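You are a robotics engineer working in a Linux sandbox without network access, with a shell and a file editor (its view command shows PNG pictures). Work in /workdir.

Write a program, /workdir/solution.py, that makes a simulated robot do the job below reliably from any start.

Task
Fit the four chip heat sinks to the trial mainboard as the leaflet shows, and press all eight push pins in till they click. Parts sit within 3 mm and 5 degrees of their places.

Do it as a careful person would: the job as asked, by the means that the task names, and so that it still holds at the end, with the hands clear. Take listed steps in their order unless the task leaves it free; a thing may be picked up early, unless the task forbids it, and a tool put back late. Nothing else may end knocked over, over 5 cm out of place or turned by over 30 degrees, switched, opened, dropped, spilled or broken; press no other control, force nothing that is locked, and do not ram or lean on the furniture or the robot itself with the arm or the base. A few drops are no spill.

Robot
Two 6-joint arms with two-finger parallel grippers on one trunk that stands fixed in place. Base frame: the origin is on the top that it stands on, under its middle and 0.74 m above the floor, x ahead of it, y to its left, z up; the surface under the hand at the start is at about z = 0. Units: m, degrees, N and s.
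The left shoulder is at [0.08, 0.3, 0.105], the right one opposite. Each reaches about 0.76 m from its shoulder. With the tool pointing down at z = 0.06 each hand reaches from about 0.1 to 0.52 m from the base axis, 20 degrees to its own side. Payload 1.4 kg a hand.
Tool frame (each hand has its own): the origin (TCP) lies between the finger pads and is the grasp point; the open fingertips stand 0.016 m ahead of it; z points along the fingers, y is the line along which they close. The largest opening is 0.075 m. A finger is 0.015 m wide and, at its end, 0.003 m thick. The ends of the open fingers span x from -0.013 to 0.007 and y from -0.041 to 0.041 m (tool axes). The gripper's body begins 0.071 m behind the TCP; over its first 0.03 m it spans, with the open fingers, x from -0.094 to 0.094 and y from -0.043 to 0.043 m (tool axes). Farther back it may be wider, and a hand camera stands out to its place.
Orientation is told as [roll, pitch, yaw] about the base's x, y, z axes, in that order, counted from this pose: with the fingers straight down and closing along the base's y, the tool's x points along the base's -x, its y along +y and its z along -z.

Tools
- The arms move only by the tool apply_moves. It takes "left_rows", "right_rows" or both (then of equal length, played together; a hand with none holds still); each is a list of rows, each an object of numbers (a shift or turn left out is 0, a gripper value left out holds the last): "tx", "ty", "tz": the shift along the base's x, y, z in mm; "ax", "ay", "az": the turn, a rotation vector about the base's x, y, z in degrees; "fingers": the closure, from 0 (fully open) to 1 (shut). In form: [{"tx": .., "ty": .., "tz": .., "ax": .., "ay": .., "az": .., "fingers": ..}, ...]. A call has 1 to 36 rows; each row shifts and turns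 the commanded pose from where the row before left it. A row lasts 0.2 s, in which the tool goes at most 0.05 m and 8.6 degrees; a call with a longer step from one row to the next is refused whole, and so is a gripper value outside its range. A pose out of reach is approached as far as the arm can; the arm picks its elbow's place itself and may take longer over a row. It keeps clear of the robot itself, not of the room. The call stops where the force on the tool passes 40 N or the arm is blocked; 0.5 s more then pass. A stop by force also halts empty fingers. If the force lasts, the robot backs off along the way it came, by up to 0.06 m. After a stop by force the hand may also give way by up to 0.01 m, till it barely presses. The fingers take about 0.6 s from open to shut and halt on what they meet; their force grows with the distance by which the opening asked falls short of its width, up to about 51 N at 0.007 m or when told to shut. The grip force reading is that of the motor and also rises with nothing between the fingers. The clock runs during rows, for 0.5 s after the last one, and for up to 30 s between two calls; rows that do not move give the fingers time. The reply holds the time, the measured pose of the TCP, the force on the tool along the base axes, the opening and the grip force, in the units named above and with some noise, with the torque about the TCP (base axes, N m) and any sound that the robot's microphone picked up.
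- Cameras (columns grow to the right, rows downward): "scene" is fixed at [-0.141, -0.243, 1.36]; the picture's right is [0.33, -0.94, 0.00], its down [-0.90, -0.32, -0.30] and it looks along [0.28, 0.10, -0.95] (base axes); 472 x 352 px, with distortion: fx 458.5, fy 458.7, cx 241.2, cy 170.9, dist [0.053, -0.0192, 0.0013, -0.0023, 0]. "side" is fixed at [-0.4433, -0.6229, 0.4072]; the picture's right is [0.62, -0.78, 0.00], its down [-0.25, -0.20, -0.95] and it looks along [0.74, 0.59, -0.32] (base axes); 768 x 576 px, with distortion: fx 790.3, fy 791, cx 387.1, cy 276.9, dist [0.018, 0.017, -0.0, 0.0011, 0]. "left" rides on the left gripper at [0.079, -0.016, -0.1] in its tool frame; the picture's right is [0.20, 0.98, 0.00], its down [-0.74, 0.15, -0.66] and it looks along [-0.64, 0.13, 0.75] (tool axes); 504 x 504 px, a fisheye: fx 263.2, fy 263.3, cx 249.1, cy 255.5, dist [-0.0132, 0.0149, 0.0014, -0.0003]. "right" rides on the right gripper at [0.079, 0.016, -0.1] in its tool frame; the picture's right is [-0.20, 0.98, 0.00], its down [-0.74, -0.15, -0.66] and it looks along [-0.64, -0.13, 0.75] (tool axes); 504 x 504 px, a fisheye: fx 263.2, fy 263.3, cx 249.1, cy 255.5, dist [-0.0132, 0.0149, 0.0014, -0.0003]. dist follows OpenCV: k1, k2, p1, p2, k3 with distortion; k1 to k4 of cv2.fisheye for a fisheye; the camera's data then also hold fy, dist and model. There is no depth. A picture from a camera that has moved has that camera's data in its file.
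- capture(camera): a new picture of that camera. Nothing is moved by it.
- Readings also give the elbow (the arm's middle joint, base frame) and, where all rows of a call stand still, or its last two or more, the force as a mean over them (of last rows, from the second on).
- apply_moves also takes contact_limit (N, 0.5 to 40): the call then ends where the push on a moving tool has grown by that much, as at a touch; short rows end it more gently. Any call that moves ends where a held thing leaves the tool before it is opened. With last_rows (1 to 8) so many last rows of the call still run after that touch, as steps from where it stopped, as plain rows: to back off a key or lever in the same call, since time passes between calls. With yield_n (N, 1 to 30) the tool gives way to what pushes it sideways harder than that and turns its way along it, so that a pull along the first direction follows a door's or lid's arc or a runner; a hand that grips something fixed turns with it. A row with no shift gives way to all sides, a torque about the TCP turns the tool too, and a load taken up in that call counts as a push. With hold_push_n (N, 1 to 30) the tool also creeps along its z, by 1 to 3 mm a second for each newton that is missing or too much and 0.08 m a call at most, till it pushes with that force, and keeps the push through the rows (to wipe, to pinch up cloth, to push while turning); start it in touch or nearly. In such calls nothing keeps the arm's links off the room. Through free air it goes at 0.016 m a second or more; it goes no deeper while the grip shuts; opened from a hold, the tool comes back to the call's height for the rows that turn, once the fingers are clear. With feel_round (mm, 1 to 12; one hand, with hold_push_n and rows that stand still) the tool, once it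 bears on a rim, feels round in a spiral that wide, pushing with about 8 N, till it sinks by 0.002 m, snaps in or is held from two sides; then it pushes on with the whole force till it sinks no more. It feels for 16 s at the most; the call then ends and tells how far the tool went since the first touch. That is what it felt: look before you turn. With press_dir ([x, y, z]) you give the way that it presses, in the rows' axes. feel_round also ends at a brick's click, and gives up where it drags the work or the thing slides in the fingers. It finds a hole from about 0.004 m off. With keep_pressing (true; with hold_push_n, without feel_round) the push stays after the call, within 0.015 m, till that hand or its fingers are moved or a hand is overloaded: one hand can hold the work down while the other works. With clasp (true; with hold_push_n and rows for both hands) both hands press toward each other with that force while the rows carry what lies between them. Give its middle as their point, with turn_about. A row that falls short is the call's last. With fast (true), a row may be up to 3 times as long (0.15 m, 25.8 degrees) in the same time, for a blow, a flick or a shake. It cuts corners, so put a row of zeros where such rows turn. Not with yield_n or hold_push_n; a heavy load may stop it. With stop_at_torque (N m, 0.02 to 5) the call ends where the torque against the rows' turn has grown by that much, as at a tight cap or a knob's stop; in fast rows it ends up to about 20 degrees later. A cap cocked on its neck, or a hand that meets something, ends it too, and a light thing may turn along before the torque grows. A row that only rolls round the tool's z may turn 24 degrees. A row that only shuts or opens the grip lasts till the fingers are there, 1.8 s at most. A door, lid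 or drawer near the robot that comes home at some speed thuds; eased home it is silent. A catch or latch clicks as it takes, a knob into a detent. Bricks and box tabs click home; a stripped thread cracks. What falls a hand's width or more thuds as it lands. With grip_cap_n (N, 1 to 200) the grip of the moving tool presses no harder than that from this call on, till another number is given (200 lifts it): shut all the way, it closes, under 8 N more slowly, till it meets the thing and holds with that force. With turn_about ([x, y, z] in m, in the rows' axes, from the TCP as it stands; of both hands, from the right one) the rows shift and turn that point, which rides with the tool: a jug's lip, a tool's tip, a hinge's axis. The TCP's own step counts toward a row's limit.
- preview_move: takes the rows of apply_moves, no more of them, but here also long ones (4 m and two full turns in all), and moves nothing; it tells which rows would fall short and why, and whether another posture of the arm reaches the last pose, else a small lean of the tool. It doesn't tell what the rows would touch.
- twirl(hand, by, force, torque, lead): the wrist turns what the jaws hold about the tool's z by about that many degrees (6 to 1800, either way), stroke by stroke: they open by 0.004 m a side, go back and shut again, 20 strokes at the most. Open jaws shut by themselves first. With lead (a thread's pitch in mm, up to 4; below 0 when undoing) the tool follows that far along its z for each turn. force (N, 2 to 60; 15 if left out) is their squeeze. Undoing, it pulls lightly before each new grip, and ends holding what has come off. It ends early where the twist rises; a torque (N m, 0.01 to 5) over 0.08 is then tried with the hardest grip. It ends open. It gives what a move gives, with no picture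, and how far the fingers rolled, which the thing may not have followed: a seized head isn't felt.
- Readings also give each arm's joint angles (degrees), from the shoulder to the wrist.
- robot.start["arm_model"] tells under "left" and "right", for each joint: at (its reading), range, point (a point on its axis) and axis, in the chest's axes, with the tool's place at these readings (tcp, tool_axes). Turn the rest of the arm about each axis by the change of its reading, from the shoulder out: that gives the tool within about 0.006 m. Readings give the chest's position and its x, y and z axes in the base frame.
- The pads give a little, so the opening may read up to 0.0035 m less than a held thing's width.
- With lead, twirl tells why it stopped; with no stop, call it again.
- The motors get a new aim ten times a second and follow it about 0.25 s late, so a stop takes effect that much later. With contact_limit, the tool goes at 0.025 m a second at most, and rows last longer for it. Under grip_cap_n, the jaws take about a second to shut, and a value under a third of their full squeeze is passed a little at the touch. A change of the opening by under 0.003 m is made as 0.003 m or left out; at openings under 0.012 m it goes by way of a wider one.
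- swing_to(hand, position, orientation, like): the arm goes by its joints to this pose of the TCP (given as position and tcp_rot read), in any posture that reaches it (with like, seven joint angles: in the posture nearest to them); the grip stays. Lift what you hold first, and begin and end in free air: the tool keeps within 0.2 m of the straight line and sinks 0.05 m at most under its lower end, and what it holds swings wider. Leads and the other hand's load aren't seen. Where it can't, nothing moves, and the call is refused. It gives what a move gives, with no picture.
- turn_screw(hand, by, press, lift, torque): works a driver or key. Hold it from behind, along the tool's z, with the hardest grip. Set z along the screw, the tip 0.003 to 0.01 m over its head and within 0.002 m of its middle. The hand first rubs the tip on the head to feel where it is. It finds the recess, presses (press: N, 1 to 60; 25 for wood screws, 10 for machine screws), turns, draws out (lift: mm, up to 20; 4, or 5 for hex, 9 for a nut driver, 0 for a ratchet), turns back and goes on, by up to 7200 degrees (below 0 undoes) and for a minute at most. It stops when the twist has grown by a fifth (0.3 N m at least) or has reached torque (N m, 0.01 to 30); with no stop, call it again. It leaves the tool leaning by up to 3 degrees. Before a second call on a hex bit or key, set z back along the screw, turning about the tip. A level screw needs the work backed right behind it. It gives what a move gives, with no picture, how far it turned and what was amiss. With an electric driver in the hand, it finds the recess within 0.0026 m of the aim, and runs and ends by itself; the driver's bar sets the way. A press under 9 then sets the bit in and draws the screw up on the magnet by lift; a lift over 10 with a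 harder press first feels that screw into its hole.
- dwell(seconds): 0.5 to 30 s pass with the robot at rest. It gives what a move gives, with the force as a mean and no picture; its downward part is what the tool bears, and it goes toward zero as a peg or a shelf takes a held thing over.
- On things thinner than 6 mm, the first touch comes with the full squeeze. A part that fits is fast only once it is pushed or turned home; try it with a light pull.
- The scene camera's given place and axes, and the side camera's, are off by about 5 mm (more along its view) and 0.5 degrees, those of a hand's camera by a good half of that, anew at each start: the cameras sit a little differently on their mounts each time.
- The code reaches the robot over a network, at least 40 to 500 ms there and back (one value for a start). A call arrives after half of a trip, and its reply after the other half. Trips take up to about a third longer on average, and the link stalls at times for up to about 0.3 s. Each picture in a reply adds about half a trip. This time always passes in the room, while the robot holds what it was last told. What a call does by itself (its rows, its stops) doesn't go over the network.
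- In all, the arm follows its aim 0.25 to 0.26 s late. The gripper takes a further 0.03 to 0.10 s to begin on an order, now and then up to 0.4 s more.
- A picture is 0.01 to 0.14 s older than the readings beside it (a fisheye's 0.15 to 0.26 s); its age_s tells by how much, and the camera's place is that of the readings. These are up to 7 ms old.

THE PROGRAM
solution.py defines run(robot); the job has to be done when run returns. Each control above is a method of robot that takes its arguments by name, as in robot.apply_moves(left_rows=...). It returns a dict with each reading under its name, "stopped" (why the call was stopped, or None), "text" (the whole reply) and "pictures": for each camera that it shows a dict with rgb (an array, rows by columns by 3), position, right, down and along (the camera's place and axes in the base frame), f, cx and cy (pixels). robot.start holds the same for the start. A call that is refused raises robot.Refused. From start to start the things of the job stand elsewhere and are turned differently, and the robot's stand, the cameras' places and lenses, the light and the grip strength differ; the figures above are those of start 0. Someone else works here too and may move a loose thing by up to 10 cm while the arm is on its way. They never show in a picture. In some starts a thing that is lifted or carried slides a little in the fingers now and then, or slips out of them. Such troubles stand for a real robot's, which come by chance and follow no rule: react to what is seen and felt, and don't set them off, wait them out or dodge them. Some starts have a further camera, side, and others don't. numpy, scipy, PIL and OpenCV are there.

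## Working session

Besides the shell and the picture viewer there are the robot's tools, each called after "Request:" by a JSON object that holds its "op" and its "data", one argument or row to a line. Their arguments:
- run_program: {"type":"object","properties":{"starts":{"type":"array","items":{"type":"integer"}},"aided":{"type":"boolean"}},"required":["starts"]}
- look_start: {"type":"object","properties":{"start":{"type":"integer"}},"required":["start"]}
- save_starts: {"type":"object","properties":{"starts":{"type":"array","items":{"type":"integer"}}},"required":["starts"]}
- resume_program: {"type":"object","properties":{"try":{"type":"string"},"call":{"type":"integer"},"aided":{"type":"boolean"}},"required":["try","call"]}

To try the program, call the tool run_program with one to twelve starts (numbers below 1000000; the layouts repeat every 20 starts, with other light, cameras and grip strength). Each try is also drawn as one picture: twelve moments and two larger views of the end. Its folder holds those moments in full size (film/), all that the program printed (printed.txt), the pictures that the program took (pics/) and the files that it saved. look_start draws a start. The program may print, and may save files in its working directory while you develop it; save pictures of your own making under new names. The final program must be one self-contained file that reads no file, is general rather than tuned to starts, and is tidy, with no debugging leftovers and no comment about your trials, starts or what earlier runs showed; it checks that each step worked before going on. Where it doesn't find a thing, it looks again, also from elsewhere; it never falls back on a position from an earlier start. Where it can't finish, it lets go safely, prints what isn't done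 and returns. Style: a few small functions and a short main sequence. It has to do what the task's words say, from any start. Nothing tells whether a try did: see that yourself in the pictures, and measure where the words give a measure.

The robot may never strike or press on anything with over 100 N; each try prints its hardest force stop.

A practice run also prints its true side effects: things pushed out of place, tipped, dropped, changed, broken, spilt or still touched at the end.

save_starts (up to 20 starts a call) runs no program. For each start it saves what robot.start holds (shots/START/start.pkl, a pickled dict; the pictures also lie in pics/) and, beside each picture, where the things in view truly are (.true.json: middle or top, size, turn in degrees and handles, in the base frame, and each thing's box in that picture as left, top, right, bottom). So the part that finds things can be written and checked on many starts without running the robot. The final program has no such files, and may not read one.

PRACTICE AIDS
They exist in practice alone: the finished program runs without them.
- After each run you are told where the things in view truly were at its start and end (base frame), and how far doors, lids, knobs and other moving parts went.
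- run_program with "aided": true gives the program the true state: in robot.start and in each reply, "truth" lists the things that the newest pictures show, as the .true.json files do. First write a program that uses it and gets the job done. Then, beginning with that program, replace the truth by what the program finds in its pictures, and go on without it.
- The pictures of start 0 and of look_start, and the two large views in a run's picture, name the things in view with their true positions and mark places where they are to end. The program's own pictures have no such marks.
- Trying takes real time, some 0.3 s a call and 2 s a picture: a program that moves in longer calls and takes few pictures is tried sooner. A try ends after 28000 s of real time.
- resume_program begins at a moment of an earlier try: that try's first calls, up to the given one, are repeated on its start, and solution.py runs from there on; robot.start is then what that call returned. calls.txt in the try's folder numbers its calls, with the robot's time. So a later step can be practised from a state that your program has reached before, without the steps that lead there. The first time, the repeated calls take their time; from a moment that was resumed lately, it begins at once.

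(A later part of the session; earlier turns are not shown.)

View /tmp/m.png

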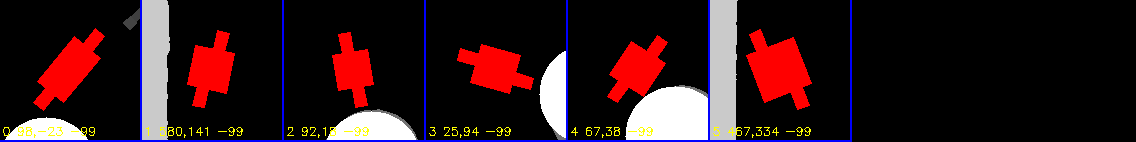

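```bash
cd /workdir && ls src dev | head -150 && wc -l src/*.py && cat build.sh
```

```text
dev:
S.pkl
__pycache__
ba1.py
ba2.py
ba3.py
ba4.py
cl.py
cl.sh
core0.py
cs.sh
dropexp.py
exp.py
final.py
final_v1.py
final_v2.py
fing.py
kin.py
lib.py
pinset.py
plot.py
presslog.py
probe.npy
resume_trouble.py
rig.py
seatexp.py
sh2.py
show.py
sol_log.py
sol_whole.py
src_before_tidy
stage1.py
sub.py
t1.py
t10.py
t11.py
t12.py
t13.py
t14.py
t15.py
t16.py
t17.py
t18.py
t19.py
t2.py
t20.py
t21.py
t22.py
t23.py
t24.py
t25.py
t26.py
t27.py
t28.py
t29.py
t3.py
t30.py
t31.py
t32.py
t33.py
t34.py
t35.py
t36.py
t37.py
t4.py
t40.py
t41.py
t42.py
t43.py
t44.py
t45.py
t46.py
t47.py
t48.py
t49.py
t5.py
t50.py
t51.py
t52.py
t53.py
t54.py
t55.py
t56.py
t57.py
t58.py
t59.py
t6.py
t60.py
t61.py
t62.py
t63.py
t64.py
t65.py
t66.py
t67.py
t68.py
t69.py
t7.py
t70.py
t71.py
t72.py
t73.py
t74.py
t8.py
t9.py
tap.py
unused.py
vis.py
which
whole.py

src:
a_geometry.py
b_pictures.py
c_shapes.py
d_arm.py
e_bench.py
f_calibrate.py
g_find.py
h_handle.py
i_pins.py
j_main.py
   97 src/a_geometry.py
  138 src/b_pictures.py
  239 src/c_shapes.py
  244 src/d_arm.py
  233 src/e_bench.py
  138 src/f_calibrate.py
  204 src/g_find.py
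  343 src/h_handle.py
  141 src/i_pins.py
   81 src/j_main.py
 1858 total
#!/bin/bash
cd /workdir && cat src/[a-y]_*.py > dev/lib.py
```

```bash
cd /workdir && cat src/a_geometry.py src/b_pictures.py src/c_shapes.py
```

```text
"""Fits four chip heat sinks to a trial mainboard and presses in their eight push pins.

Poses are 4 x 4 matrices in the base frame; most functions also take stacks of them.
"""
import re
from collections import namedtuple
from contextlib import suppress

import cv2
import numpy as np
from scipy import ndimage
from scipy.spatial.transform import Rotation

MM, DEG = 0.001, np.pi / 180
X, Y, Z = np.eye(3)
DOWN = np.diag([-1.0, 1.0, -1.0, 1.0])
SKEW = np.cross(np.eye(3), np.eye(3)[:, None]).reshape(3, 9)


def LOG(*a):
    print(*[round(float(x), 3) if isinstance(x, (float, np.floating)) else x for x in a], file=open("log.txt", "a"))


class Trouble(Exception):
    """A step did not work out."""


# ---------------------------------------------------------------- geometry

def shift(vector):
    m = np.tile(np.eye(4), np.shape(vector)[:-1] + (1, 1))
    m[..., :3, 3] = vector
    return m


def spin(vector):
    """The turn by a rotation vector."""
    vector = np.asarray(vector, float)
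    angle = norm(vector)[..., None, None] + 1e-12
    k = (vector @ SKEW).reshape(vector.shape + (3,)) / angle
    m = shift(0 * vector)
    m[..., :3, :3] += np.sin(angle) * k + (1 - np.cos(angle)) * k @ k
    return m


def twist(x):
    return shift(x[..., :3]) @ spin(x[..., 3:6])


def frame(position, axes):
    m = shift(position)
    m[:3, :3] = Rotation.from_matrix(np.transpose(axes)).as_matrix()
    return m


def flat(x, y, yaw, z=0.0):
    return shift([x, y, z]) @ spin(yaw * Z)


def carry(m, points):
    return np.asarray(points) @ np.swapaxes(m[..., :3, :3], -1, -2) + m[..., None, :3, 3]


def between(a, b):
    """Shift and rotation vector that lead from pose a to pose b."""
    turn = b[..., :3, :3] @ np.swapaxes(a[..., :3, :3], -1, -2)
    vector = Rotation.from_matrix(turn.reshape(-1, 3, 3)).as_rotvec().reshape(turn.shape[:-1])
    return np.concatenate([b[..., :3, 3] - a[..., :3, 3], vector], -1)


def nudged(place, x):
    """The pose shifted, and turned about its own origin, by x along the base's axes."""
    return shift(place[..., :3, 3]) @ twist(x) @ shift(-place[..., :3, 3]) @ place


def norm(v):
    return np.linalg.norm(v, axis=-1)


def unit(v):
    return v / (norm(v)[..., None] + 1e-12)


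def inv(m):
    return np.linalg.inv(m)


def grid(*values):
    """All combinations of the values, one a row."""
    return np.stack(np.meshgrid(*values, indexing="ij"), -1).reshape(-1, len(values))


def linearise(f, x):
    y = f(x)
    return y, np.array([(f(x + 1e-5 * e) - y) / 1e-5 for e in np.eye(len(x))]).T


# ---------------------------------------------------------------- pictures

MAT = np.array([0.62, 0.84, 1.0])  # the colour of the table's mat in white light


def is_mat(rgb, least=1.27):
    r, g, b = np.moveaxis(rgb, -1, 0)
    return (b > least * r) & (g > 1.08 * r) & (b > 1.05 * g) & (b < 1.6 * g) & (b > 55)


def balanced(rgb, casts):
    """The picture without its camera's colour cast; casts gathers what the mat tells of it."""
    mat = rgb[is_mat(rgb, 1.17)]
    if mat.size > 0.1 * rgb.size:
        casts.append(np.percentile(mat / mat[:, 2:], 12, axis=0) / MAT)
    return rgb / np.median(casts or [1], axis=0).astype(np.float32)


class View:
    """A picture with its lens and the pose of its camera."""

    def __init__(self, picture, casts, place=None):
        self.lens = picture
        self.rgb = balanced(cv2.GaussianBlur(picture["rgb"].astype(np.float32), (0, 0), 0.6), casts)
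        self.place = camera_pose(picture) if place is None else place
        rows, columns = self.rgb.shape[:2]
        self.open = np.zeros((rows, columns), np.uint8)
        self.open[4:-4, 4:-4] = 1
        if picture["model"] == "fisheye":
            self.open &= cv2.circle(0 * self.open, (columns // 2, rows // 2), int(0.545 * columns), 1, -1)

    def project(self, points):
        x, y, z = np.moveaxis((points - self.place[:3, 3]) @ self.place[:3, :3], -1, 0)
        lens, k = self.lens, self.lens["dist"]
        if lens["model"] == "fisheye":
            r = np.hypot(x, y) + 1e-12
            t = np.arctan2(r, z)
            s = t * np.polyval([k[3], k[2], k[1], k[0], 1], np.minimum(t * t, 2)) / r
            u, v = x * s, y * s
        else:
            x, y = x / z, y / z
            r = x * x + y * y
            s = np.polyval([k[4], k[1], k[0], 1], np.minimum(r, 2))
            u = x * s + 2 * k[2] * x * y + k[3] * (r + 2 * x * x)
            v = y * s + 2 * k[3] * x * y + k[2] * (r + 2 * y * y)
        return np.stack([lens["f"] * u + lens["cx"], lens["fy"] * v + lens["cy"]], -1)

    def sample(self, uv, image=None):
        image = self.rgb if image is None else image
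        return cv2.remap(image, uv.astype(np.float32), None, cv2.INTER_LINEAR)

    def shows(self, uv):
        u, v = np.moveaxis(np.clip(uv, 0, np.array(self.open.shape[::-1]) - 1).astype(int), -1, 0)
        return self.open[v, u] > 0

    def hide(self, points):
        """Leaves out the part of the picture that a convex body covers."""
        cv2.fillConvexPoly(self.open, cv2.convexHull(self.project(points).round().astype(np.int32)), 0)


def camera_pose(picture):
    return frame(picture["position"], [picture["right"], picture["down"], picture["along"]])


def edge(a, b, outward, colour, n):
    """n rows of point, tangent, outward direction and the step in colour from outside to inside."""
    a, b = np.array(a, float), np.array(b, float)
    points = a + (np.arange(n)[:, None] + 0.5) / n * (b - a)
    return np.c_[points, np.tile(np.r_[unit(b - a), outward, colour], (n, 1))]


def rectangle(centre, size, colour, n, part=0.9):
    half = np.r_[size, 0] / 2
    return np.vstack([edge(centre + half * (s * o - part * t), centre + half * (s * o + part * t), s * o, colour, n)
                      for o, t in ((X, Y), (Y, X)) for s in (-1, 1)])


def circle(centre, radius, colour, n=8):
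    angle = np.arange(n) * 2 * np.pi / n
    out = np.c_[np.cos(angle), np.sin(angle), 0 * angle]
    return np.c_[centre + radius * out, np.cross(Z, out), out, np.tile(colour, (n, 1))]


def find_edges(view, edges, place, reach):
    """Searches across each expected edge; gives the pixels found, the normals and which are real."""
    points = carry(place, edges[:, :3])
    uv = view.project(points)
    along, out = (view.project(points + 1e-4 * edges[:, k:k + 3] @ place[:3, :3].T) - uv for k in (3, 6))
    along = unit(along)
    normal = along[:, ::-1] * [1, -1]
    normal *= np.sign((normal * out).sum(1))[:, None]
    steps = np.arange(-reach - 1, reach + 1.1, 0.5)
    line = uv[:, None] + steps[:, None] * normal[:, None]
    colours = sum(view.sample(line + k * along[:, None]) for k in (-1, 0, 1)) / 3
    profile = (colours * edges[:, None, 9:12]).sum(2)
    fall = (profile[:, :-2] - profile[:, 2:]) / (colours.mean((1, 2))[:, None] + 20)
    fall *= view.shows(line[:, 1:-1])
    k = (fall * (1 - 0.5 * (steps[1:-1] / reach) ** 2))[:, 1:-1].argmax(1) + 1
    a, b, c = (fall[np.arange(len(k)), k + d] for d in (-1, 0, 1))
    offset = steps[k + 1] + 0.5 * np.clip(0.5 * (a - c) / np.minimum(a - 2 * b + c, -1e-6), -1, 1)
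    return uv + offset[:, None] * normal, normal, b > 0.03


def fit(views, edges, place, spread, reaches):
    """Finds the x for which a shape at place(x) lies on the edges in the views.

    edges(view, pose) gives the shape's edges, spread how far x may lie from zero, reaches the
    pixels searched in each round. Gives x, the share of the edges that were found, and x's covariance.
    """
    x, prior = np.zeros(len(spread)), np.diag(np.array(spread, float) ** -2)
    for reach in reaches:
        seen, expected = [], 0
        for view in views:
            rows = edges(view, place(x))
            uv, normal, real = find_edges(view, rows, place(x), reach)
            shown = view.shows(view.project(carry(place(x), rows[:, :3])))
            seen.append((view, rows[real & shown, :3], uv[real & shown], normal[real & shown]))
            expected += max(shown.sum(), len(rows) / 3)

        def misses(x):
            m = place(x)
            return np.concatenate([((v.project(carry(m, p)) - uv) * n).sum(1) for v, p, uv, n in seen])

        for scale in (0.6, 0.3, 0.15):
            r, j = linearise(misses, x)
            weighted = j.T / (1 + (r / (scale * reach + 0.1)) ** 2) / 0.5 ** 2
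            x = x - np.linalg.solve(weighted @ j + prior, weighted @ r + prior @ x)
    return x, (np.abs(misses(x)) < 0.8).sum() / expected, inv(weighted @ j + prior)


def fit_camera(views, edges, place, spread, reaches):
    """Fits a shape that stands still in the views; gives its pose in the camera, the share found and the covariance."""
    camera = views[0].place
    local = inv(camera) @ place
    x, share, covariance = fit(views, edges, lambda x: camera @ twist(x) @ local, np.repeat(spread, 3), reaches)
    return twist(x) @ local, share, covariance


# ---------------------------------------------------------------- shapes

CARRIER_TOP, BOARD_TOP, CHIP_TOP = 7.1 * MM, 10.6 * MM, 13.2 * MM
BOARD_SIZE, CARRIER_SIZE = np.array([0.17, 0.24]), np.array([0.2, 0.27])
SINKS = {  # in the leaflet's order: seat on the board, one of the two holes, body
    "black": np.array([[40, 58, 0], [-9, 38, 0], [50, 50, 26]]) * MM,
    "gold": np.array([[42, -60, 0], [4, 33, 0], [40, 40, 18]]) * MM,
    "blue": np.array([[-42, 64, 0], [-2, 31, 0], [36, 36, 24]]) * MM,
    "silver": np.array([[-40, -54, 0], [0, 42, 0], [34, 58, 16]]) * MM,
}
EAR = np.array([12, 19, 2.5]) * MM
TINTS = {"pin": [1.3, -0.35, -0.35], "black": [0, -0.5, -0.5], "gold": [0.7, 0, -0.7], "blue": [-0.6, -0.6, 0.4],
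         "silver": [1, 0, -0.6], "rack": [0.4, -0.3, -0.7]}  # how each differs from the mat
HEAD, POINT = 4.5 * MM, 27.5 * MM  # a pin's ends, from the middle of its head
TIP = 15.5 * MM
FINGER = np.array([  # cross-sections: z, least x, thickness
    [15.5, -8, 2.8], [8, -15.5, 4.1], [0, -23, 5.5], [-12, -34, 7.6],
    [-30, -53, 15], [-52, -90, 24], [-60, -94, 24]]) * MM
FINGER_FACE = 6 * MM
PINCH = np.array([-2, 0, 11.3]) * MM  # where the fingertips hold a pin's head
SLANT = 30 * DEG  # between an upright pin and the fingers, for the hand to have room beside a sink
SUNK = 11.5 * MM  # how far a fitted pin's point lies under the top of the ear


def box(foot, size):
    return foot + grid([-0.5, 0.5], [-0.5, 0.5], [0, 1]) * size


def all_over(parts):
    """The corners of convex bodies and the points halfway between them."""
    return np.unique(np.vstack([(part[:, None] + part).reshape(-1, 3) / 2 for part in parts]).round(4), axis=0)


def board_parts():
    parts = [box(0, [*CARRIER_SIZE, CARRIER_TOP]), box(0, [*BOARD_SIZE, BOARD_TOP]),
             box([-0.0774, 0.05, 0], [0.01, 0.051, 0.02]), box([0.078, 0, 0], [0.01, 0.021, 0.022])]
    for foot, hole, body in SINKS.values():
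        parts.append(box(foot, [*body[:2] - 6 * MM, CHIP_TOP]))
        parts += [box(foot + s * hole, [0.01, 0.01, CHIP_TOP]) for s in (1, -1)]
        for way in grid([-1, 1], [-1, 1], [0]):
            for wall in (np.array([4, 11, 22]) * MM, np.array([11, 4, 22]) * MM):
                parts.append(box(foot + way * (body / 2 + 4.5 * MM - wall / 2), wall))
    return parts


def board_edges(view, place):
    rows = [rectangle(Z * BOARD_TOP, BOARD_SIZE, [-0.7, 1, -0.3], 24),
            rectangle(Z * CARRIER_TOP, CARRIER_SIZE + 0.3 * MM, [0.8, 0, -0.6], 12)]
    for seat, hole, body in SINKS.values():
        seat = seat + CHIP_TOP * Z
        rows.append(rectangle(seat, body[:2] - 13.5 * MM, [0.33, 0.33, 0.33], 4, 0.8))
        rows += [circle(seat + s * hole, 2 * MM, [-0.5, -0.5, 0]) for s in (1, -1)]
    return np.vstack(rows)


def finger_edges(view, place):
    corners = np.array([[6, 0, 15.2], [6, 2.8, 15.2], [6, 7.55, -12], [6, 23.35, -50]]) * MM + Y * view.gap / 2
    rows = []
    for side in (1, -1):
        a, b, c, d = corners * [1, side, 1]
        rows += [edge(0.7 * a + 0.3 * b, 0.3 * a + 0.7 * b, Z, [-0.33] * 3, 3),
                 edge(b, c, side * Y, [-0.33] * 3, 14)[1:-1], edge(c, d, side * Y, [-0.33] * 3, 14)[1:-1]]
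    return np.vstack(rows)


def hand_parts(gap):
    """The gripper as convex bodies, each given by its corners in the tool frame."""
    parts = []
    for side in (1, -1):
        cuts = [grid([x, FINGER_FACE], side * (gap / 2 + np.array([0, thick])), [z]) for z, x, thick in FINGER]
        parts += [np.vstack(pair) for pair in zip(cuts, cuts[1:])]
    return parts + [grid([-0.094, 0.008], [-0.046, 0.046], [-0.06, -0.1]),
                    grid([-0.076, -0.012], [-0.032, 0.032], [-0.1, -0.22])]


def head_up(place):
    """Whether it is the pose of a pin that stands on its point."""
    return place[2, 2] < -0.9


def eye_of(view, place):
    return inv(place)[:3] @ view.place[:, 3]


class Sink:
    """A heat sink. Its frame lies in the middle of its underside, with y along the ears."""
    fitted, sure, lies, play = False, 0.35, 0, np.r_[4 * MM, 4 * MM, 2 * MM, np.radians([0.3, 0.3, 8])]

    def __init__(self, kind, place=None):
        self.kind, self.place = kind, place
        seat, hole, self.body = SINKS[kind]
        self.seat = shift(seat + CHIP_TOP * Z)
        self.holes, self.widths = [hole, -hole], self.body[:2]
        self.blocks = [(0 * Z, self.body)] + [(s * (hole - 3.5 * MM * Y), EAR) for s in (1, -1)]
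        self.parts = [box(*block) for block in self.blocks]

    def edges(self, view, place):
        eye, rows = eye_of(view, place), []
        for foot, size in self.blocks:
            outline = rectangle(foot, size[:2], TINTS[self.kind], 6, 0.8)
            outline[:, 2] = size[2] * (((eye - outline[:, :3]) * outline[:, 6:9]).sum(1) < 0)
            rows.append(outline[(size is self.body) | (np.abs(outline[:, 1]) > self.body[1] / 2 + MM)])
        for corner in grid([-0.5, 0.5], [-0.5, 0.5], [0]) * self.body:
            away = np.sign(corner) * ((eye - corner) * corner < 0)
            if norm(away) == 1:
                rows.append(edge(corner, corner + self.body * Z, away, TINTS[self.kind], 6))
        rows = np.vstack(rows + [circle(hole + EAR * Z, 2 * MM, [-0.4] * 3) for hole in self.holes])
        rays = rows[:, None, :3] + unit(eye - rows[:, :3])[:, None] * np.arange(2, 40, 2)[:, None] * MM
        return rows[~(np.abs(rays - self.body * Z / 2) < self.body / 2).all(-1).any(-1)]

    def marks(self):
        """Pairs of points, one on the part and one beside it, in groups that all have to show."""
        rims = [rectangle(foot + size * Z, size[:2], Z, 3, 0.8) for foot, size in self.blocks]
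        ears = np.vstack(rims[1:])
        return [(rim[:, :3] - width * rim[:, 6:9], rim[:, :3] + width * rim[:, 6:9])
                for rim, width in ((rims[0], 5 * MM), (ears[np.abs(ears[:, 1]) > self.body[1] / 2 + MM], 3 * MM))]

    def guesses(self, spot):
        tried = grid(*[np.arange(-12, 13, 4) * MM] * 2, [0], [0], [0], np.arange(0, 180, 7.5) * DEG)
        return shift(spot) @ twist(tried)

    def grasps(self):
        """Tool poses in the part's own frame, with the opening for each and a mark for its hold."""
        tilts = np.radians([-38, -30, -20, -10, 0, 10, 20, 30, 38])
        yaw, tilt, aside, spare = grid(np.radians([0, 90, 180, 270]), tilts, [0, -8, 8], [7, 14]).T
        height = 5 + 4 * np.abs(tilt) + 3 * (tilt < -35 * DEG)
        tips = spin(np.outer(yaw, Z)) @ shift(np.c_[aside, 0 * yaw, height] * MM) @ spin(np.outer(-tilt, Y))
        over_ears = np.abs(np.cos(yaw)) > 0.5
        marks = -np.abs(tilt) - 0.3 * over_ears - 0.8 * (spare < 9) - 0.6 * (aside != 0)
        return tips @ DOWN @ shift(-TIP * Z), self.body[1 * over_ears] + spare * MM, marks

    def lying(self):
        """The pose in which the held part is laid on the table, but for its place and heading."""
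        return np.eye(4)

    def rest(self, place):
        """The pose in which the part is taken from a place: upright, and not under the table."""
        x, y, z = place[:3, 3]
        return flat(x, y, np.arctan2(place[1, 0], place[0, 0]), z * (z > 4 * MM))


class FallenSink(Sink):
    """A heat sink that has fallen onto the board, where it may lie tilted."""
    play = np.r_[4 * MM, 4 * MM, 8 * MM, [8 * DEG] * 3]

    def guesses(self, spot):
        tilts = twist(grid([0], [0], [2 * MM, 10 * MM], *[np.radians([-20, 0, 20])] * 2, [0]))
        return (super().guesses(spot)[:, None] @ tilts).reshape(-1, 4, 4)

    def rest(self, place):
        return place


class Rack(Sink):
    """The empty rack for pins that is screwed to the table; like a sink, it is a block with flat ears."""
    kind, holes, body = "rack", [], np.array([66, 124, 18]) * MM
    blocks = [(0 * Z, body), (0 * Z, np.array([66, 146, 2]) * MM)]
    parts = [box(*block) for block in blocks]

    def __init__(self, place):
        self.place = place


class Pin:
    """A push pin. Its frame lies in the middle of its head, with z toward its point."""
    kind, fitted, sure, play = "pin", False, 0.72, np.r_[[3 * MM] * 3, [10 * DEG] * 3]
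    widths, lies = np.array([10 * MM, HEAD + POINT]), 5.2 * MM
    parts = [box(z * MM * Z, np.array(size) * MM)
             for z, size in ((-4.5, [9, 9, 9]), (4.5, [7, 7, 12]), (16.5, [3, 3, 11]))]

    def __init__(self, place=None):
        self.place = place

    def edges(self, view, place, white=TINTS["pin"]):
        eye = eye_of(view, place)
        side = unit(np.cross(Z, eye))
        outline = (-4, 5, 4, 5, 5), (18, 1.6, 24.5, 1.6, 5), (24.5, 1.6, 27, 0.7, 1)  # head, shaft and point
        rows = [edge(MM * (a * Z + s * ra * side), MM * (b * Z + s * rb * side), s * side, white, n)
                for s in (1, -1) for a, ra, b, rb, n in outline]
        rim = circle(-HEAD * Z, 5 * MM, white, 24)
        rim = rim[rim[:, 6:9] @ unit(eye * [1, 1, 0]) * np.sign(eye[2]) > 0.4]
        rim[:, 6:9] -= Z
        return np.vstack(rows + [rim, edge(0.027 * Z - 0.3 * MM * side, 0.027 * Z + 0.3 * MM * side, Z, white, 2)])

    def held_edges(self, view, place):
        """In the fingers' shade the pin is not bright, but it is still less blue than the table."""
        pale, eye = [0.9, 0, -0.9], eye_of(view, place) - 16 * MM * Z
        rows = self.edges(view, place, pale)[[*range(5, 11), *range(16, 22), *range(-11, 0)]]
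        rows[-2:, 2] = POINT - MM
        washer = circle(16 * MM * Z, 3.7 * MM, pale, 24)
        facing = washer[:, 6:9] @ unit(eye * [1, 1, 0]) * -np.sign(eye[2])
        washer[:, 6:9] += Z
        return np.vstack([rows] + 2 * [washer[(facing > 0.3) & (facing < 0.83)]])

    def marks(self):
        head = np.array([[1, 0, 0.5], [1, 0, -0.5], [-1, 0, 0.5], [-1, 0, -0.5], [0, 0, -1.1], [0, 0, 1.1]]) * MM
        shaft = grid([-1, 1], [0], [8, 12, 15.5, 19, 22, 25]) * MM
        return [(2.5 * head, 7.5 * head), (shaft * [0, 0, 1], shaft * [5.5, 0, 1])]

    def guesses(self, spot):
        tried = grid(*[[-1.5 * MM, 1.5 * MM]] * 2, [4 * MM, 8 * MM], [0], [0], np.arange(0, 360, 7.5) * DEG)
        return (shift(spot) @ twist(tried)[:, None] @ spin(np.radians([[80], [97], [115]]) * X)).reshape(-1, 4, 4)

    def grasps(self):
        """Tool poses in the part's own frame, with the opening for each and a mark for its hold."""
        angle, roll, depth, gap = grid(np.radians([-115, -100, -85, -70, -55, 45, 55, 70, 85, 100, 115]),
                                       np.radians([-36, -24, -12, 0, 12, 24, 36]), [0, 1.2, 2.4], [15, 20]).T
        turns = spin(np.outer(roll + np.pi * (angle < 0), Z)) @ spin(np.outer(-angle, Y))
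        marks = -np.abs(roll) - 0.7 * np.abs(np.abs(angle) - 80 * DEG) - 0.4 * depth - 0.6 * (gap < 18)
        across = turns @ shift(np.outer(depth, -MM * Z) - PINCH), gap * MM, marks
        return tuple(map(np.concatenate, zip(across, self.grasps_by_ends(), self.grasps_upright())))

    def grasps_by_ends(self):
        """The same for a pin with no room at its sides; it lies with its point lower than its head."""
        leans = np.radians([-30, -20, -10, -4, 0, 4, 10, 20, 30])
        way, level, lean, aside, depth = grid([-1, 1], np.radians([0, 6]), leans, [-4, 0, 3, 9], [1.2, 2.4]).T
        turns = spin(np.outer(level, Y)) @ spin(np.outer(lean, Z)) @ spin(np.outer(way, 90 * DEG * X))
        turns = turns @ spin(-90 * DEG * Y)
        poses = shift((POINT - HEAD) / 2 * Z) @ turns @ shift(-np.c_[aside, 0 * way, depth] * MM - PINCH)
        return poses, 0 * way + HEAD + POINT + 8 * MM, -1.5 - np.abs(lean) - 0.1 * np.abs(aside) - 0.4 * depth

    def grasps_upright(self):
        """The same for a pin that stands in a hole."""
        heading = np.arange(0, 360, 15) * DEG
        return spin(np.outer(heading, Z)) @ spin(-SLANT * Y) @ shift(-PINCH), 0 * heading + 20 * MM, 0 * heading

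    def lying(self):
        """The pose in which the held part is laid on the table, but for its place and heading."""
        x, y, z = self.held[2, :3]
        pitch = min(85 * DEG, np.arccos(z) + 35 * DEG)
        return shift(max(self.lies, 0.03 * np.cos(pitch)) * Z) @ spin((np.pi - pitch) * Y) @ spin(-np.arctan2(y, x) * Z)

    def rest(self, place):
        """The pose in which the part is taken from a place: with its x upward, and not under the table."""
        if head_up(place):
            return place
        axis = place[:3, 2]
        side = unit(np.cross(axis, Z))
        return frame(np.maximum(place[:3, 3], [-1, -1, self.lies]), [np.cross(side, axis), side, axis])
```

```bash
cd /workdir && cat src/d_arm.py src/e_bench.py
```

```text
# ---------------------------------------------------------------- arms

JOINTS = [0, 1, 3, 4, 5, 6]
BACKLASH = np.array([0.15, 0.03, 0.02, 0.02, 0.08, 0.05]) * DEG
SAG = np.array([0, 0.045, 0.16, 0.16, 0.4, 0]) * DEG
LEAD = np.array([[-0.2, -0.85, -0.6, -0.25, -0.4, -0.35], [0.2, 0.25, 0.5, 0.5, 0.3, 0.3]]) * DEG
SCATTER = np.array([0.1, 0.16, 0.2, 0.16, 0.14, 0.15]) * DEG
GIVE = 1 / np.array([80, 80, 80, 10, 10, 10]) + SAG  # of the joints, per newton metre
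JOINT_SETS = grid(*[[0, 1]] * 6)
STILL, ROW = [{"tx": 0.0}], {"tx": MM, "ty": MM, "tz": MM, "ax": DEG, "ay": DEG, "az": DEG}


def row_of(step):
    return dict(zip(ROW, (step / list(ROW.values())).tolist()))


class Arm:
    """One arm. Its q are the true angles of the links, which differ from those of the motors."""

    def __init__(self, robot, hand):
        model, chest = robot.start["arm_model"][hand], np.array(robot.start["chest position"])
        self.robot, self.hand = robot, hand
        self.side = 1 if hand == "left" else -1
        self.zero = np.radians(model["at"])[JOINTS]
        self.limits = np.radians(model["range"])[JOINTS].T
        self.pivots = np.array(model["point"])[JOINTS] + chest
        self.axes = unit(np.array(model["axis"])[JOINTS])
        self.zero_tool = frame(model["tcp"] + chest, model["tool_axes"])
        self.load, self.clicks, self.aim_known, self.casts = None, 0, True, []
        self.errors = np.zeros(24)  # six each: joint offsets, joint sag, camera mount, base
        self.lead, self.slack, self.motors = LEAD.copy(), np.zeros(6), self.zero
        self.read(robot.start)
        self.aim = self.told
        self.given_mount = inv(self.told) @ camera_pose(robot.start["pictures"][hand])

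    def chain(self, q):
        """The tool's pose, its Jacobian and the places of the joints."""
        m, pivots, axes = self.base, [], []
        turns = shift(self.pivots) @ spin((q - self.zero)[..., None] * self.axes) @ shift(-self.pivots)
        for k in range(6):
            m = m @ turns[..., k, :, :]
            pivots.append(m[..., :3, :3] @ self.pivots[k] + m[..., :3, 3])
            axes.append(m[..., :3, :3] @ self.axes[k])
        m, pivots, axes = m @ self.zero_tool, np.stack(pivots, -2), np.stack(axes, -2)
        jacobian = np.concatenate([np.cross(axes, m[..., None, :3, 3] - pivots), axes], -1)
        return m, np.swapaxes(jacobian, -1, -2), pivots

    def solve(self, goal, near=None):
        """Joint angles for tool poses; NaN where there are none."""
        q = np.zeros(goal.shape[:-2] + (6,)) + (self.zero if near is None else near)
        if near is None:
            out = goal[..., :3, 3] - self.pivots[0]
            q[..., 0] = self.axes[0, 2] * np.arctan2(out[..., 1], out[..., 0])
        for _ in range(18):
            tool, j, _ = self.chain(q)
            miss, jt = between(tool, goal), np.swapaxes(j, -1, -2)
            if norm(miss).max() < 1e-6:
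                break
            step = np.linalg.solve(jt @ j + 1e-5 * np.eye(6), jt @ miss[..., None])[..., 0]
            q += step / np.maximum(1, np.abs(step).max(-1, keepdims=True) / 0.5)
        return np.where(norm(miss)[..., None] < 1e-4, q, np.nan)

    def bend(self, q):
        """By how much the links stand off their motors: fixed offsets and the sag under their weight."""
        tool, j, p = self.chain(q)
        centres = np.stack([(p[..., 1, :] + p[..., 2, :]) / 2, (p[..., 2, :] + p[..., 3, :]) / 2, p[..., 4, :],
                            (tool @ [-0.044, 0, -0.09, 1])[..., :3]], -2)
        weights = 9.81 * np.array([1, 1, 0.45, 0.9]) * (np.arange(6)[:, None] <= [1, 2, 3, 5])
        levers = weights @ centres - weights.sum(1)[:, None] * p
        torque = j[..., 4, :] * levers[..., 0] - j[..., 3, :] * levers[..., 1]
        return self.errors[:6] + (SAG + self.errors[6:12]) * torque

    def margin(self, q):
        """How far the joints stay from their stops, which come the earlier the more a link stands off its motor."""
        margins = np.minimum(q - self.limits[0], self.limits[1] - q) - np.abs(self.errors[:6])
        return np.nan_to_num(margins.min(-1), nan=-1)

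    @property
    def q(self):
        return self.motors - self.slack + self.bend(self.motors)

    @property
    def tool(self):
        return self.chain(self.q)[0]

    @property
    def mount(self):
        return self.given_mount @ twist(self.errors[12:18])

    @property
    def base(self):
        return shift(self.pivots[0]) @ twist(self.errors[18:]) @ shift(-self.pivots[0])

    def body(self, gap):
        """Points all over the gripper and its camera, in the tool frame."""
        return all_over(hand_parts(gap) + [self.mount[:3, 3] + grid(*[[-0.016, 0.016]] * 3)])

    def laden(self):
        """The same for the gripper as it stands, with what it holds."""
        held = all_over(carry(self.load.held, self.load.parts)) if self.load else np.zeros((0, 3))
        return np.vstack([self.body(self.gap), held])

    def read(self, reply):
        turn = Rotation.from_euler("xyz", reply[self.hand + "_tcp_rot"], degrees=True)
        self.told = shift(reply[self.hand + "_position"]) @ spin(turn.as_rotvec()) @ DOWN
        rounded = np.radians(reply[self.hand + "_joint angles"])[JOINTS]
        motors = self.solve(self.base @ self.told, rounded)
        motors = motors if np.abs(motors - rounded).max() < DEG else rounded
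        self.slack = np.clip(self.slack + motors - self.motors, -BACKLASH, BACKLASH)
        self.motors, self.gap, self.reply = motors, reply[self.hand + "_finger_gap"], reply

    def play(self, rows, **options):
        """Plays the rows and keeps track of the commanded pose; tells whether all went through."""
        for k in range(0, len(rows), 36):
            self.read(self.robot.apply_moves(**{self.hand + "_rows": rows[k:k + 36]}, **options))
            self.clicks += "snap" in self.reply["text"] or "click" in self.reply["text"].partition("heard:")[2]
            short = re.search(r"out of reach.*?row (\d+)", self.reply["text"])
            for row in rows[k:k + (int(short[1]) - 1 if short else 36)]:
                self.aim = nudged(self.aim, np.array([row.get(key, 0) * size for key, size in ROW.items()]))
            if self.reply["stopped"] or (not options and norm((self.aim - self.told)[:3, 3]) > 0.05):
                self.aim, short = self.told, True
            if short:
                self.aim_known = False
                return False
        return True

    def aims_for(self, path, lead):
        """The motors' angles along a path, and the poses to command for them, beginning with the present one."""
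        aims = path - self.bend(path - self.errors[:6]) + lead
        return aims, np.concatenate([[self.aim], inv(self.base) @ self.chain(np.clip(aims, *self.limits))[0]])

    def may_reach(self, above, goal, spare):
        """Asks whether the robot, keeping clear of itself, would go from that posture down to the pose and round it."""
        q = self.solve(shift(spare * (np.array([X, Y, -X, -Y]) - Z)) @ goal, above)
        if np.isnan(q).any():
            return False
        poses = self.aims_for(np.vstack([np.linspace(self.q, above, 12)[1:], q]), self.lead.mean(0))[1]
        reply = self.robot.preview_move(**{self.hand + "_rows": list(map(row_of, between(poses[:-1], poses[1:])))})
        short = reply.get(self.hand + " hand would fall short", "").partition("(")[0]
        return not any(str(row) in short for row in range(11, 16))

    def back_out(self):
        """Goes up by a way that the robot allows, where it finds the arm too near its own body."""
        for way in unit(grid([0, 1, -1], [0, 1, -1], [1])):
            if self.play([row_of(np.r_[0.045 * way, 0, 0, 0])] + STILL, contact_limit=20):
                return

    def follow(self, path, rest=2, **options):
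        """Moves through joint angles, aiming ahead of each joint by what its friction will hold back."""
        path = np.vstack([self.q, path])
        moves = np.diff(path, axis=0)
        ways = np.sign(moves) * (np.abs(moves) > 1e-6) * (np.ptp(path, axis=0) > 0.03 * DEG)
        lead = np.where(ways == 0, self.lead.mean(0) + self.slack,
                        np.where(ways > 0, self.lead[1] + BACKLASH, self.lead[0] - BACKLASH))
        aims, poses = self.aims_for(path[1:], lead)
        rows = []
        for step in between(poses[:-1], poses[1:]):
            n = int(max(norm(step[:3]) / (48 * MM), norm(step[3:]) / (8.4 * DEG))) + 1
            rows += [row_of(step / n)] * n
        before, done = self.motors, self.play(rows + STILL * rest, **options)
        for k in np.flatnonzero((self.aim_known and not options) & (ways[-1] * (self.motors - before) > 0.25 * DEG)):
            way = int(ways[-1, k] > 0)
            self.lead[way, k] += 0.2 * np.clip(aims[-1, k] - self.motors[k] - self.lead[way, k], -0.4 * DEG, 0.4 * DEG)
        self.lead = np.clip(self.lead, LEAD - 0.4 * DEG, LEAD + 0.4 * DEG)
        return done

    def anchor(self):
        """A stop, or a move that the robot cuts short, shifts its aim; a move by the joints sets it anew."""
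        turn = Rotation.from_matrix((self.aim @ DOWN)[:3, :3]).as_euler("xyz", degrees=True)
        with suppress(self.robot.Refused):
            before = self.told
            self.read(self.robot.swing_to(hand=self.hand, position=self.aim[:3, 3].tolist(), orientation=turn.tolist(),
                                          like=self.reply[self.hand + "_joint angles"]))
            if norm(between(before, self.told)[:3]) > 1.5 * MM: LOG("anchor", self.aim_known, between(before, self.told) / np.repeat([MM, DEG], 3))
            self.aim_known = True

    def glide(self, goal, pace=8 * MM, **options):
        """Moves the tool along a straight line."""
        step = between(self.tool, goal)
        n = int(max(norm(step[:3]) / pace, norm(step[3:]) / (3 * DEG))) + 1
        path = self.solve(nudged(self.tool, np.linspace(step / n, step, n)), self.q)
        if self.margin(path).min() < -0.5 * DEG or not (self.follow(path, **options) or options):
            raise Trouble(f"the {self.hand} arm cannot go straight there")

    def rise(self, height):
        """Lifts the tool straight up to a height, or as far as the joints allow."""
        lift = height - self.tool[2, 3]
        lifts = np.linspace(0, lift, int(abs(lift) / (8 * MM)) + 2)[1:]
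        path = self.solve(shift(np.outer(lifts, Z)) @ self.tool, self.q)
        path = path[np.cumprod(self.margin(path) > -0.5 * DEG) > 0]
        if lift > 0 and len(path):
            self.follow(path)

    def jacobian(self, q, point):
        tool, j, _ = self.chain(q)
        return np.vstack([j[:3] + np.cross(j[3:].T, tool[:3, :3] @ point).T, j[3:]])

    def settle(self, goal, point=TIP * Z, within=0.45 * MM, tries=8):
        """Brings a point of the tool exactly over its place, moving as few joints as will do."""
        owed, weights = np.zeros(6), np.array([1, 1, 0.3, 0.025, 0.025, 0.025])
        for _ in range(tries):
            miss = between(self.tool @ shift(point), goal @ shift(point)) * weights
            if norm(miss[:3]) < within and norm(miss[3:]) < 1.5 * within:
                return True
            j = weights[:, None] * self.jacobian(self.q, point) * JOINT_SETS[:, None]
            steps = np.linalg.pinv(j) @ miss
            cost = norm((j @ steps[..., None])[..., 0] - miss) ** 2 + 0.5 * ((j * SCATTER) ** 2).sum((1, 2))
            step = steps[1 + cost[1:].argmin()]
            aim = self.q + step + 0.5 * owed * (owed * step > 1e-9)
            if not self.follow([aim]):
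                raise Trouble(f"the {self.hand} arm was stopped while lining up")
            owed = np.clip(aim - self.q, -0.5 * DEG, 0.5 * DEG)
        return False

    def press(self, goal, point, force):
        """Aims each soft joint so far beyond the pose that a point of the tool presses straight down."""
        q = self.solve(goal, self.q)
        if np.isnan(q).any():
            raise Trouble(f"the {self.hand} arm cannot press there")
        self.follow([q - force * GIVE * self.jacobian(q, point)[2]], contact_limit=25)

    def off(self, goal, point=TIP * Z):
        """Where a point of the tool stands, counted from its place at the goal."""
        return carry(self.tool, [point])[0] - carry(goal, [point])[0]

    def holds(self):
        return bool(self.load) and (np.abs(self.gap + 1.5 * MM - self.load.widths) < 3 * MM).any()

    def grip(self, gap, force=200):
        self.play([{"fingers": float(np.clip(1 - gap / 0.075, 0, 1))}] + STILL, grip_cap_n=force)

    def look(self):
        view = View(self.robot.capture(camera=self.hand)["pictures"][self.hand], self.casts, self.tool @ self.mount)
        view.gap, view.arm, view.motors, view.slack = self.gap, self, self.motors, self.slack
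        return view


def hide_fingers(view):
    tool = view.place @ inv(view.arm.mount)
    for part in hand_parts(view.gap):
        view.hide(carry(tool, part + 0.7 * MM * np.sign(part - part.mean(0))))
    return view


# ---------------------------------------------------------------- the bench

CELL, CORNER, CELLS = MM, np.array([-0.1, -0.8]), (880, 1600)
GROUND = np.c_[CORNER + CELL * grid(*map(np.arange, CELLS)), np.zeros(np.prod(CELLS))].reshape(CELLS + (3,))
WIDTHS = np.array([1, 2, 4, 10]) * MM
SHELF = np.array([0.5, 0.41])  # x and z of its lower front edge, at their least
PLATE, POLE = np.array([0.078, 0.204, 0.005]), 0.05  # under each arm; the radius of the pole between the arms
LOW, TALL = 0.03, 0.09  # the height that is allowed for small things of unknown shape; that of a carton
RANDOM = np.random.default_rng(0)
PARKED = np.array([-75, 0, 88, 75, 90, 0]) * DEG


def cell(points):
    return np.clip(np.rint((points[..., :2] - CORNER) / CELL).astype(int), 0, np.array(CELLS) - 1)


def at(chart, points):
    return chart[tuple(np.moveaxis(cell(points), -1, 0))]


def disc(radius):
    return cv2.getStructuringElement(cv2.MORPH_ELLIPSE, (2 * round(radius / CELL) + 1,) * 2)


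def depth_in(mask):
    return cv2.distanceTransform(mask.astype(np.uint8), cv2.DIST_L2, 5) * CELL


def grown(mask, radius):
    return depth_in(~mask) <= radius


def opened(mask, radius):
    return grown(depth_in(mask) > radius, radius)


def blurred(chart, cells):
    return cv2.GaussianBlur(chart.astype(np.float32), (0, 0), cells)


def paint(bodies):
    """The chart of the heights of convex bodies."""
    chart = np.zeros(CELLS, np.float32)
    for body in sorted(bodies, key=lambda body: body[:, 2].max()):
        cv2.fillConvexPoly(chart, cv2.convexHull(cell(body)[:, ::-1].astype(np.int32)), float(body[:, 2].max()))
    return chart


def from_above(view, height):
    """The colour of every cell at some height, and its distance from the camera (9 where it is hidden)."""
    coarse = np.s_[2::5, 2::5]
    points = GROUND[coarse] + np.broadcast_to(height, CELLS)[coarse][..., None] * Z
    uv, distance = (cv2.resize(chart.astype(np.float32), CELLS[::-1])
                    for chart in (view.project(points), norm(points - view.place[:3, 3])))
    return view.sample(uv) + 1, np.where(view.sample(uv, view.open), distance, 9)


def is_green(rgb):
    r, g, b = np.moveaxis(rgb, -1, 0)
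    return (g > 1.25 * r) & (g > 1.12 * b)


def is_brown(rgb):
    r, g, b = np.moveaxis(rgb, -1, 0)
    return (r > 1.1 * g) & (g > 1.15 * b)


class Bench:
    """The robot's arms and what it knows of the table."""

    def __init__(self, robot):
        self.robot = robot
        self.arms = [Arm(robot, hand) for hand in ("left", "right")]
        self.board, self.rough_board, self.last_place = None, None, None
        self.things, self.sightings, self.failed = [], [], []
        self.bare, self.brown, self.rack = (np.zeros(CELLS, kind) for kind in (bool, int, np.float32))
        self.relief = np.clip(2.7 * (GROUND[..., 0] - 0.45), 0.095, 0.3)

    def overview(self):
        view = View(self.robot.capture(camera="scene")["pictures"]["scene"], [])
        self.note_ground(view, 8 * MM)
        return view

    def note_ground(self, view, doubt=2 * MM):
        rgb, distance = from_above(view, 0)
        self.bare |= depth_in(is_mat(rgb) & (distance < 2 * view.place[2, 3])) > doubt
        rgb, distance = from_above(view, TALL)
        self.brown += np.where(is_brown(rgb), 1, -1) * (distance < 2)

    def draw_relief(self):
        """Heights of what stands about: low things, cartons, and the leaflet that leans back from its foot."""
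        fixed = paint(carry(self.board, board_parts())) + self.rack
        self.bare |= grown(paint(self.bodies()) > 0, np.where(self.relief > TALL, 0.003, 0.007))
        labels = ndimage.label(self.bare | grown(fixed > 0, 0.012))[0]
        taken = opened(labels != np.bincount(labels[self.bare]).argmax(), 0.004)
        large = ndimage.binary_dilation(opened(taken, 0.05), iterations=36, mask=taken)
        depth = np.arange(CELLS[0])[:, None]
        behind = depth - np.maximum.accumulate(depth * ~(large & (GROUND[..., 0] > self.board[0, 3])))
        self.relief = np.clip(2.8 * CELL * behind, LOW, 0.3) * taken + fixed
        cartons = grown(opened(self.brown > 0, 0.04), 0.045)
        self.relief[large & (cartons | (GROUND[..., 0] < self.board[0, 3] + 0.04))] = TALL + 5 * MM
        for arm in self.arms:
            self.relief[paint([box(arm.pivots[0], 1.15 * PLATE)]) > 0] = 0
        self.relief = np.maximum(self.relief, paint([box(arm.pivots[0] * [1, 1, 0], PLATE) for arm in self.arms]))

    def missing(self):
        kinds = [thing.kind for thing in self.things]
        return [kind for kind in ["pin", *SINKS] if kinds.count(kind) < (8 if kind == "pin" else 1)]

    def loose(self, kind):
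        return [thing for thing in self.things if thing.kind == kind and not thing.fitted]

    def bodies(self, but=None):
        return [part for thing in self.things if thing is not but for part in carry(thing.place, thing.parts)]

    def heights(self, arm, but=None, widths=WIDTHS, other_q=PARKED):
        """Charts of how high the arm has to stay, one for each width of room at its sides."""
        chart = np.maximum(paint(self.bodies(but)), self.relief, dtype=np.float32)
        tool, _, pivots = self.other(arm).chain(other_q)
        links = cell(np.vstack([pivots, carry(tool, [-0.094 * X, 0.09 * X])]))[:, ::-1].astype(np.int32)
        cv2.polylines(chart, [links], False, 0.5, round(0.13 / CELL))
        cv2.circle(chart, cell(0 * X)[::-1].tolist(), round(POLE / CELL), 1.0, -1)
        return {width: cv2.dilate(chart, disc(width)) for width in widths}

    def other(self, arm):
        return self.arms[arm is self.arms[0]]

    def route(self, arm, goal):
        """A way through free air to the joint angles, bent till it has room enough."""
        heights = self.heights(arm, None, WIDTHS[-1:], self.other(arm).q)
        charts = {width: np.maximum(chart, 0.026) for width, chart in heights.items()}
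        body = arm.laden()
        ends = np.array([arm.q, goal])
        end_rooms, end_places = headroom(arm, ends, body, charts)[0], arm.chain(ends)[0][:, :3, 3]
        for attempt in range(300):
            if attempt % 60 == 0:
                ways = np.linspace(arm.q, goal, 5) + bends(8) * np.linspace(0, attempt / 60, 8)[:, None, None]
            routes = np.concatenate([np.linspace(ways[:, k], ways[:, k + 1], 12, axis=1) for k in range(4)], 1)
            gone = norm(arm.chain(routes)[0][..., None, :3, 3] - end_places)
            lack = np.minimum(0.025, (end_rooms + 0.15 * gone).min(-1)) - headroom(arm, routes, body, charts)[0]
            best = (np.maximum(0, lack).mean(1) + MM * norm(np.diff(ways, axis=1)).sum(1)).argmin()
            stops = ways[best]
            if lack[best].max() < (4 + 3 * (attempt // 60)) * MM:
                break
            ways = np.vstack([stops[None], stops + bends(8)])
        else:
            raise Trouble(f"the {arm.hand} arm finds no free way")
        route = np.vstack([np.linspace(a, b, int(norm(b - a) / (7 * DEG)) + 2)[1:] for a, b in zip(stops, stops[1:])])
        return np.vstack([route[:-1], 0.3 * route[-2] + 0.7 * goal, goal])

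    def travel(self, arm, goal):
        for _ in range(3):
            if arm.follow(self.route(arm, goal)):
                return arm.anchor()
            LOG("cut short")
            if arm.reply["stopped"]:
                break
            arm.back_out()
        raise Trouble(f"the {arm.hand} arm was stopped on its way")

    def park(self, arm, turned=1.0):
        goal = PARKED * [turned, 1, 1, 1, 1, 1]
        if np.abs(arm.q - goal).max() > 3 * DEG:
            self.travel(arm, goal)

    def postures(self, arm, near=None):
        """Many free postures with the hand low over the table."""
        low, high = np.radians([[-120, -25, 25, 10, 55, -110], [120, 65, 125, 79, 125, 110]])
        q = RANDOM.uniform(low, high, (20000, 6)) if near is None else RANDOM.normal(near, 15 * DEG, (5000, 6))
        tool = arm.chain(q)[0]
        q = q[(tool[:, 2, 3] > 0.06) & (tool[:, 2, 3] < 0.2) & (tool[:, 2, 2] < -0.7) & (tool[:, 0, 3] > 0.05)]
        return q[headroom(arm, q, arm.laden(), self.heights(arm, None, WIDTHS[-1:]))[0] > 0.025]

    def free_room(self):
        """A chart of how far the table is bare round each cell."""
        return depth_in(self.bare & (np.maximum(self.relief, paint(self.bodies())) == 0))

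    def hidden(self, points, cameras):
        """Whether the rack or a carton stands between points on the table and the cameras."""
        rays = cameras[..., :3, 3] - points
        low, high = (points + rays * height / rays[..., 2:] for height in (0.015, TALL - 0.01))
        return (at(self.rack, low) > points[..., 2] + 0.01) | (at(self.relief, high) > TALL)

    def viewpoints(self, arm, points, near=None):
        """Free postures, and for each the camera's distance from those of the points that it sees well."""
        q = self.postures(arm, near)
        cameras = arm.chain(q)[0] @ arm.mount
        rays = carry(inv(cameras), points)
        seen = (unit(rays) @ [0, -0.42, 0.91] > 0.82) & (unit(rays)[..., 1] < -0.12)
        steep = unit(cameras[:, None, :3, 3] - points)[..., 2] > 0.6
        return q, np.where(seen & steep & ~self.hidden(points, cameras[:, None]), norm(rays), 9.0)


def distance_to(points, a, b):
    """How near the points come to the line from a to b."""
    points, line = points - a[..., None, :], (b - a)[..., None, :]
    along = np.clip((points * line).sum(-1) / (line * line).sum(-1), 0, 1)
    return norm(points - along[..., None] * line).min(-1)


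def own_room(arm, points, pivots):
    """How near the points come to the middle of the arm's foot or of its upper arm."""
    foot = arm.pivots[0] * [1, 1, 0.5]
    return np.minimum(distance_to(points, foot - 0.07 * Y, foot + 0.07 * Y),
                      distance_to(points, pivots[..., 1, :], pivots[..., 2, :]))


def headroom(arm, q, body, charts):
    """For each of the charts, how far the points of the body, carried by the tool, stay above everything."""
    tool, _, pivots = arm.chain(np.nan_to_num(q))
    points = np.concatenate([carry(tool, body), pivots[..., 4:5, :] + grid(*[[-0.03, 0.03]] * 3)], -2)
    cells, spare = tuple(np.moveaxis(cell(points), -1, 0)), np.r_[np.maximum(0, 0.3 * (TIP - body[:, 2])), np.ones(8)]
    rooms = [(points[..., 2] - chart[cells] - np.minimum(spare, width)).min(-1) for width, chart in charts.items()]
    rooms = np.minimum(rooms, (own_room(arm, points[..., :-8:2, :], pivots) - 0.008) / 2)
    limits = np.minimum((SHELF - pivots[..., 3:5, ::2]).max(-1).min(-1) - 0.05, arm.margin(q) - DEG)
    return np.where(limits > 0, rooms, np.minimum(rooms, 0) + limits - 0.03)


def bends(count):
    """Random changes to the three inner stops of a way."""
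    where = RANDOM.uniform(-0.5, 1, (count, 5, 1)).clip(0) * np.array([0, 1, 1, 1, 0])[:, None]
    size = RANDOM.uniform(0.2, 1, (count, 1, 1))
    return where * size * np.radians(RANDOM.normal([0, -8, 0, 0, 0, 0], [12, 20, 25, 20, 12, 15], (count, 1, 6)))


def in_turn(start, postures):
    """The postures, each followed by the nearest one left."""
    postures = list(postures)
    while postures:
        start = postures.pop(np.argmin([np.abs(q - start).max() for q in postures]))
        yield start
```

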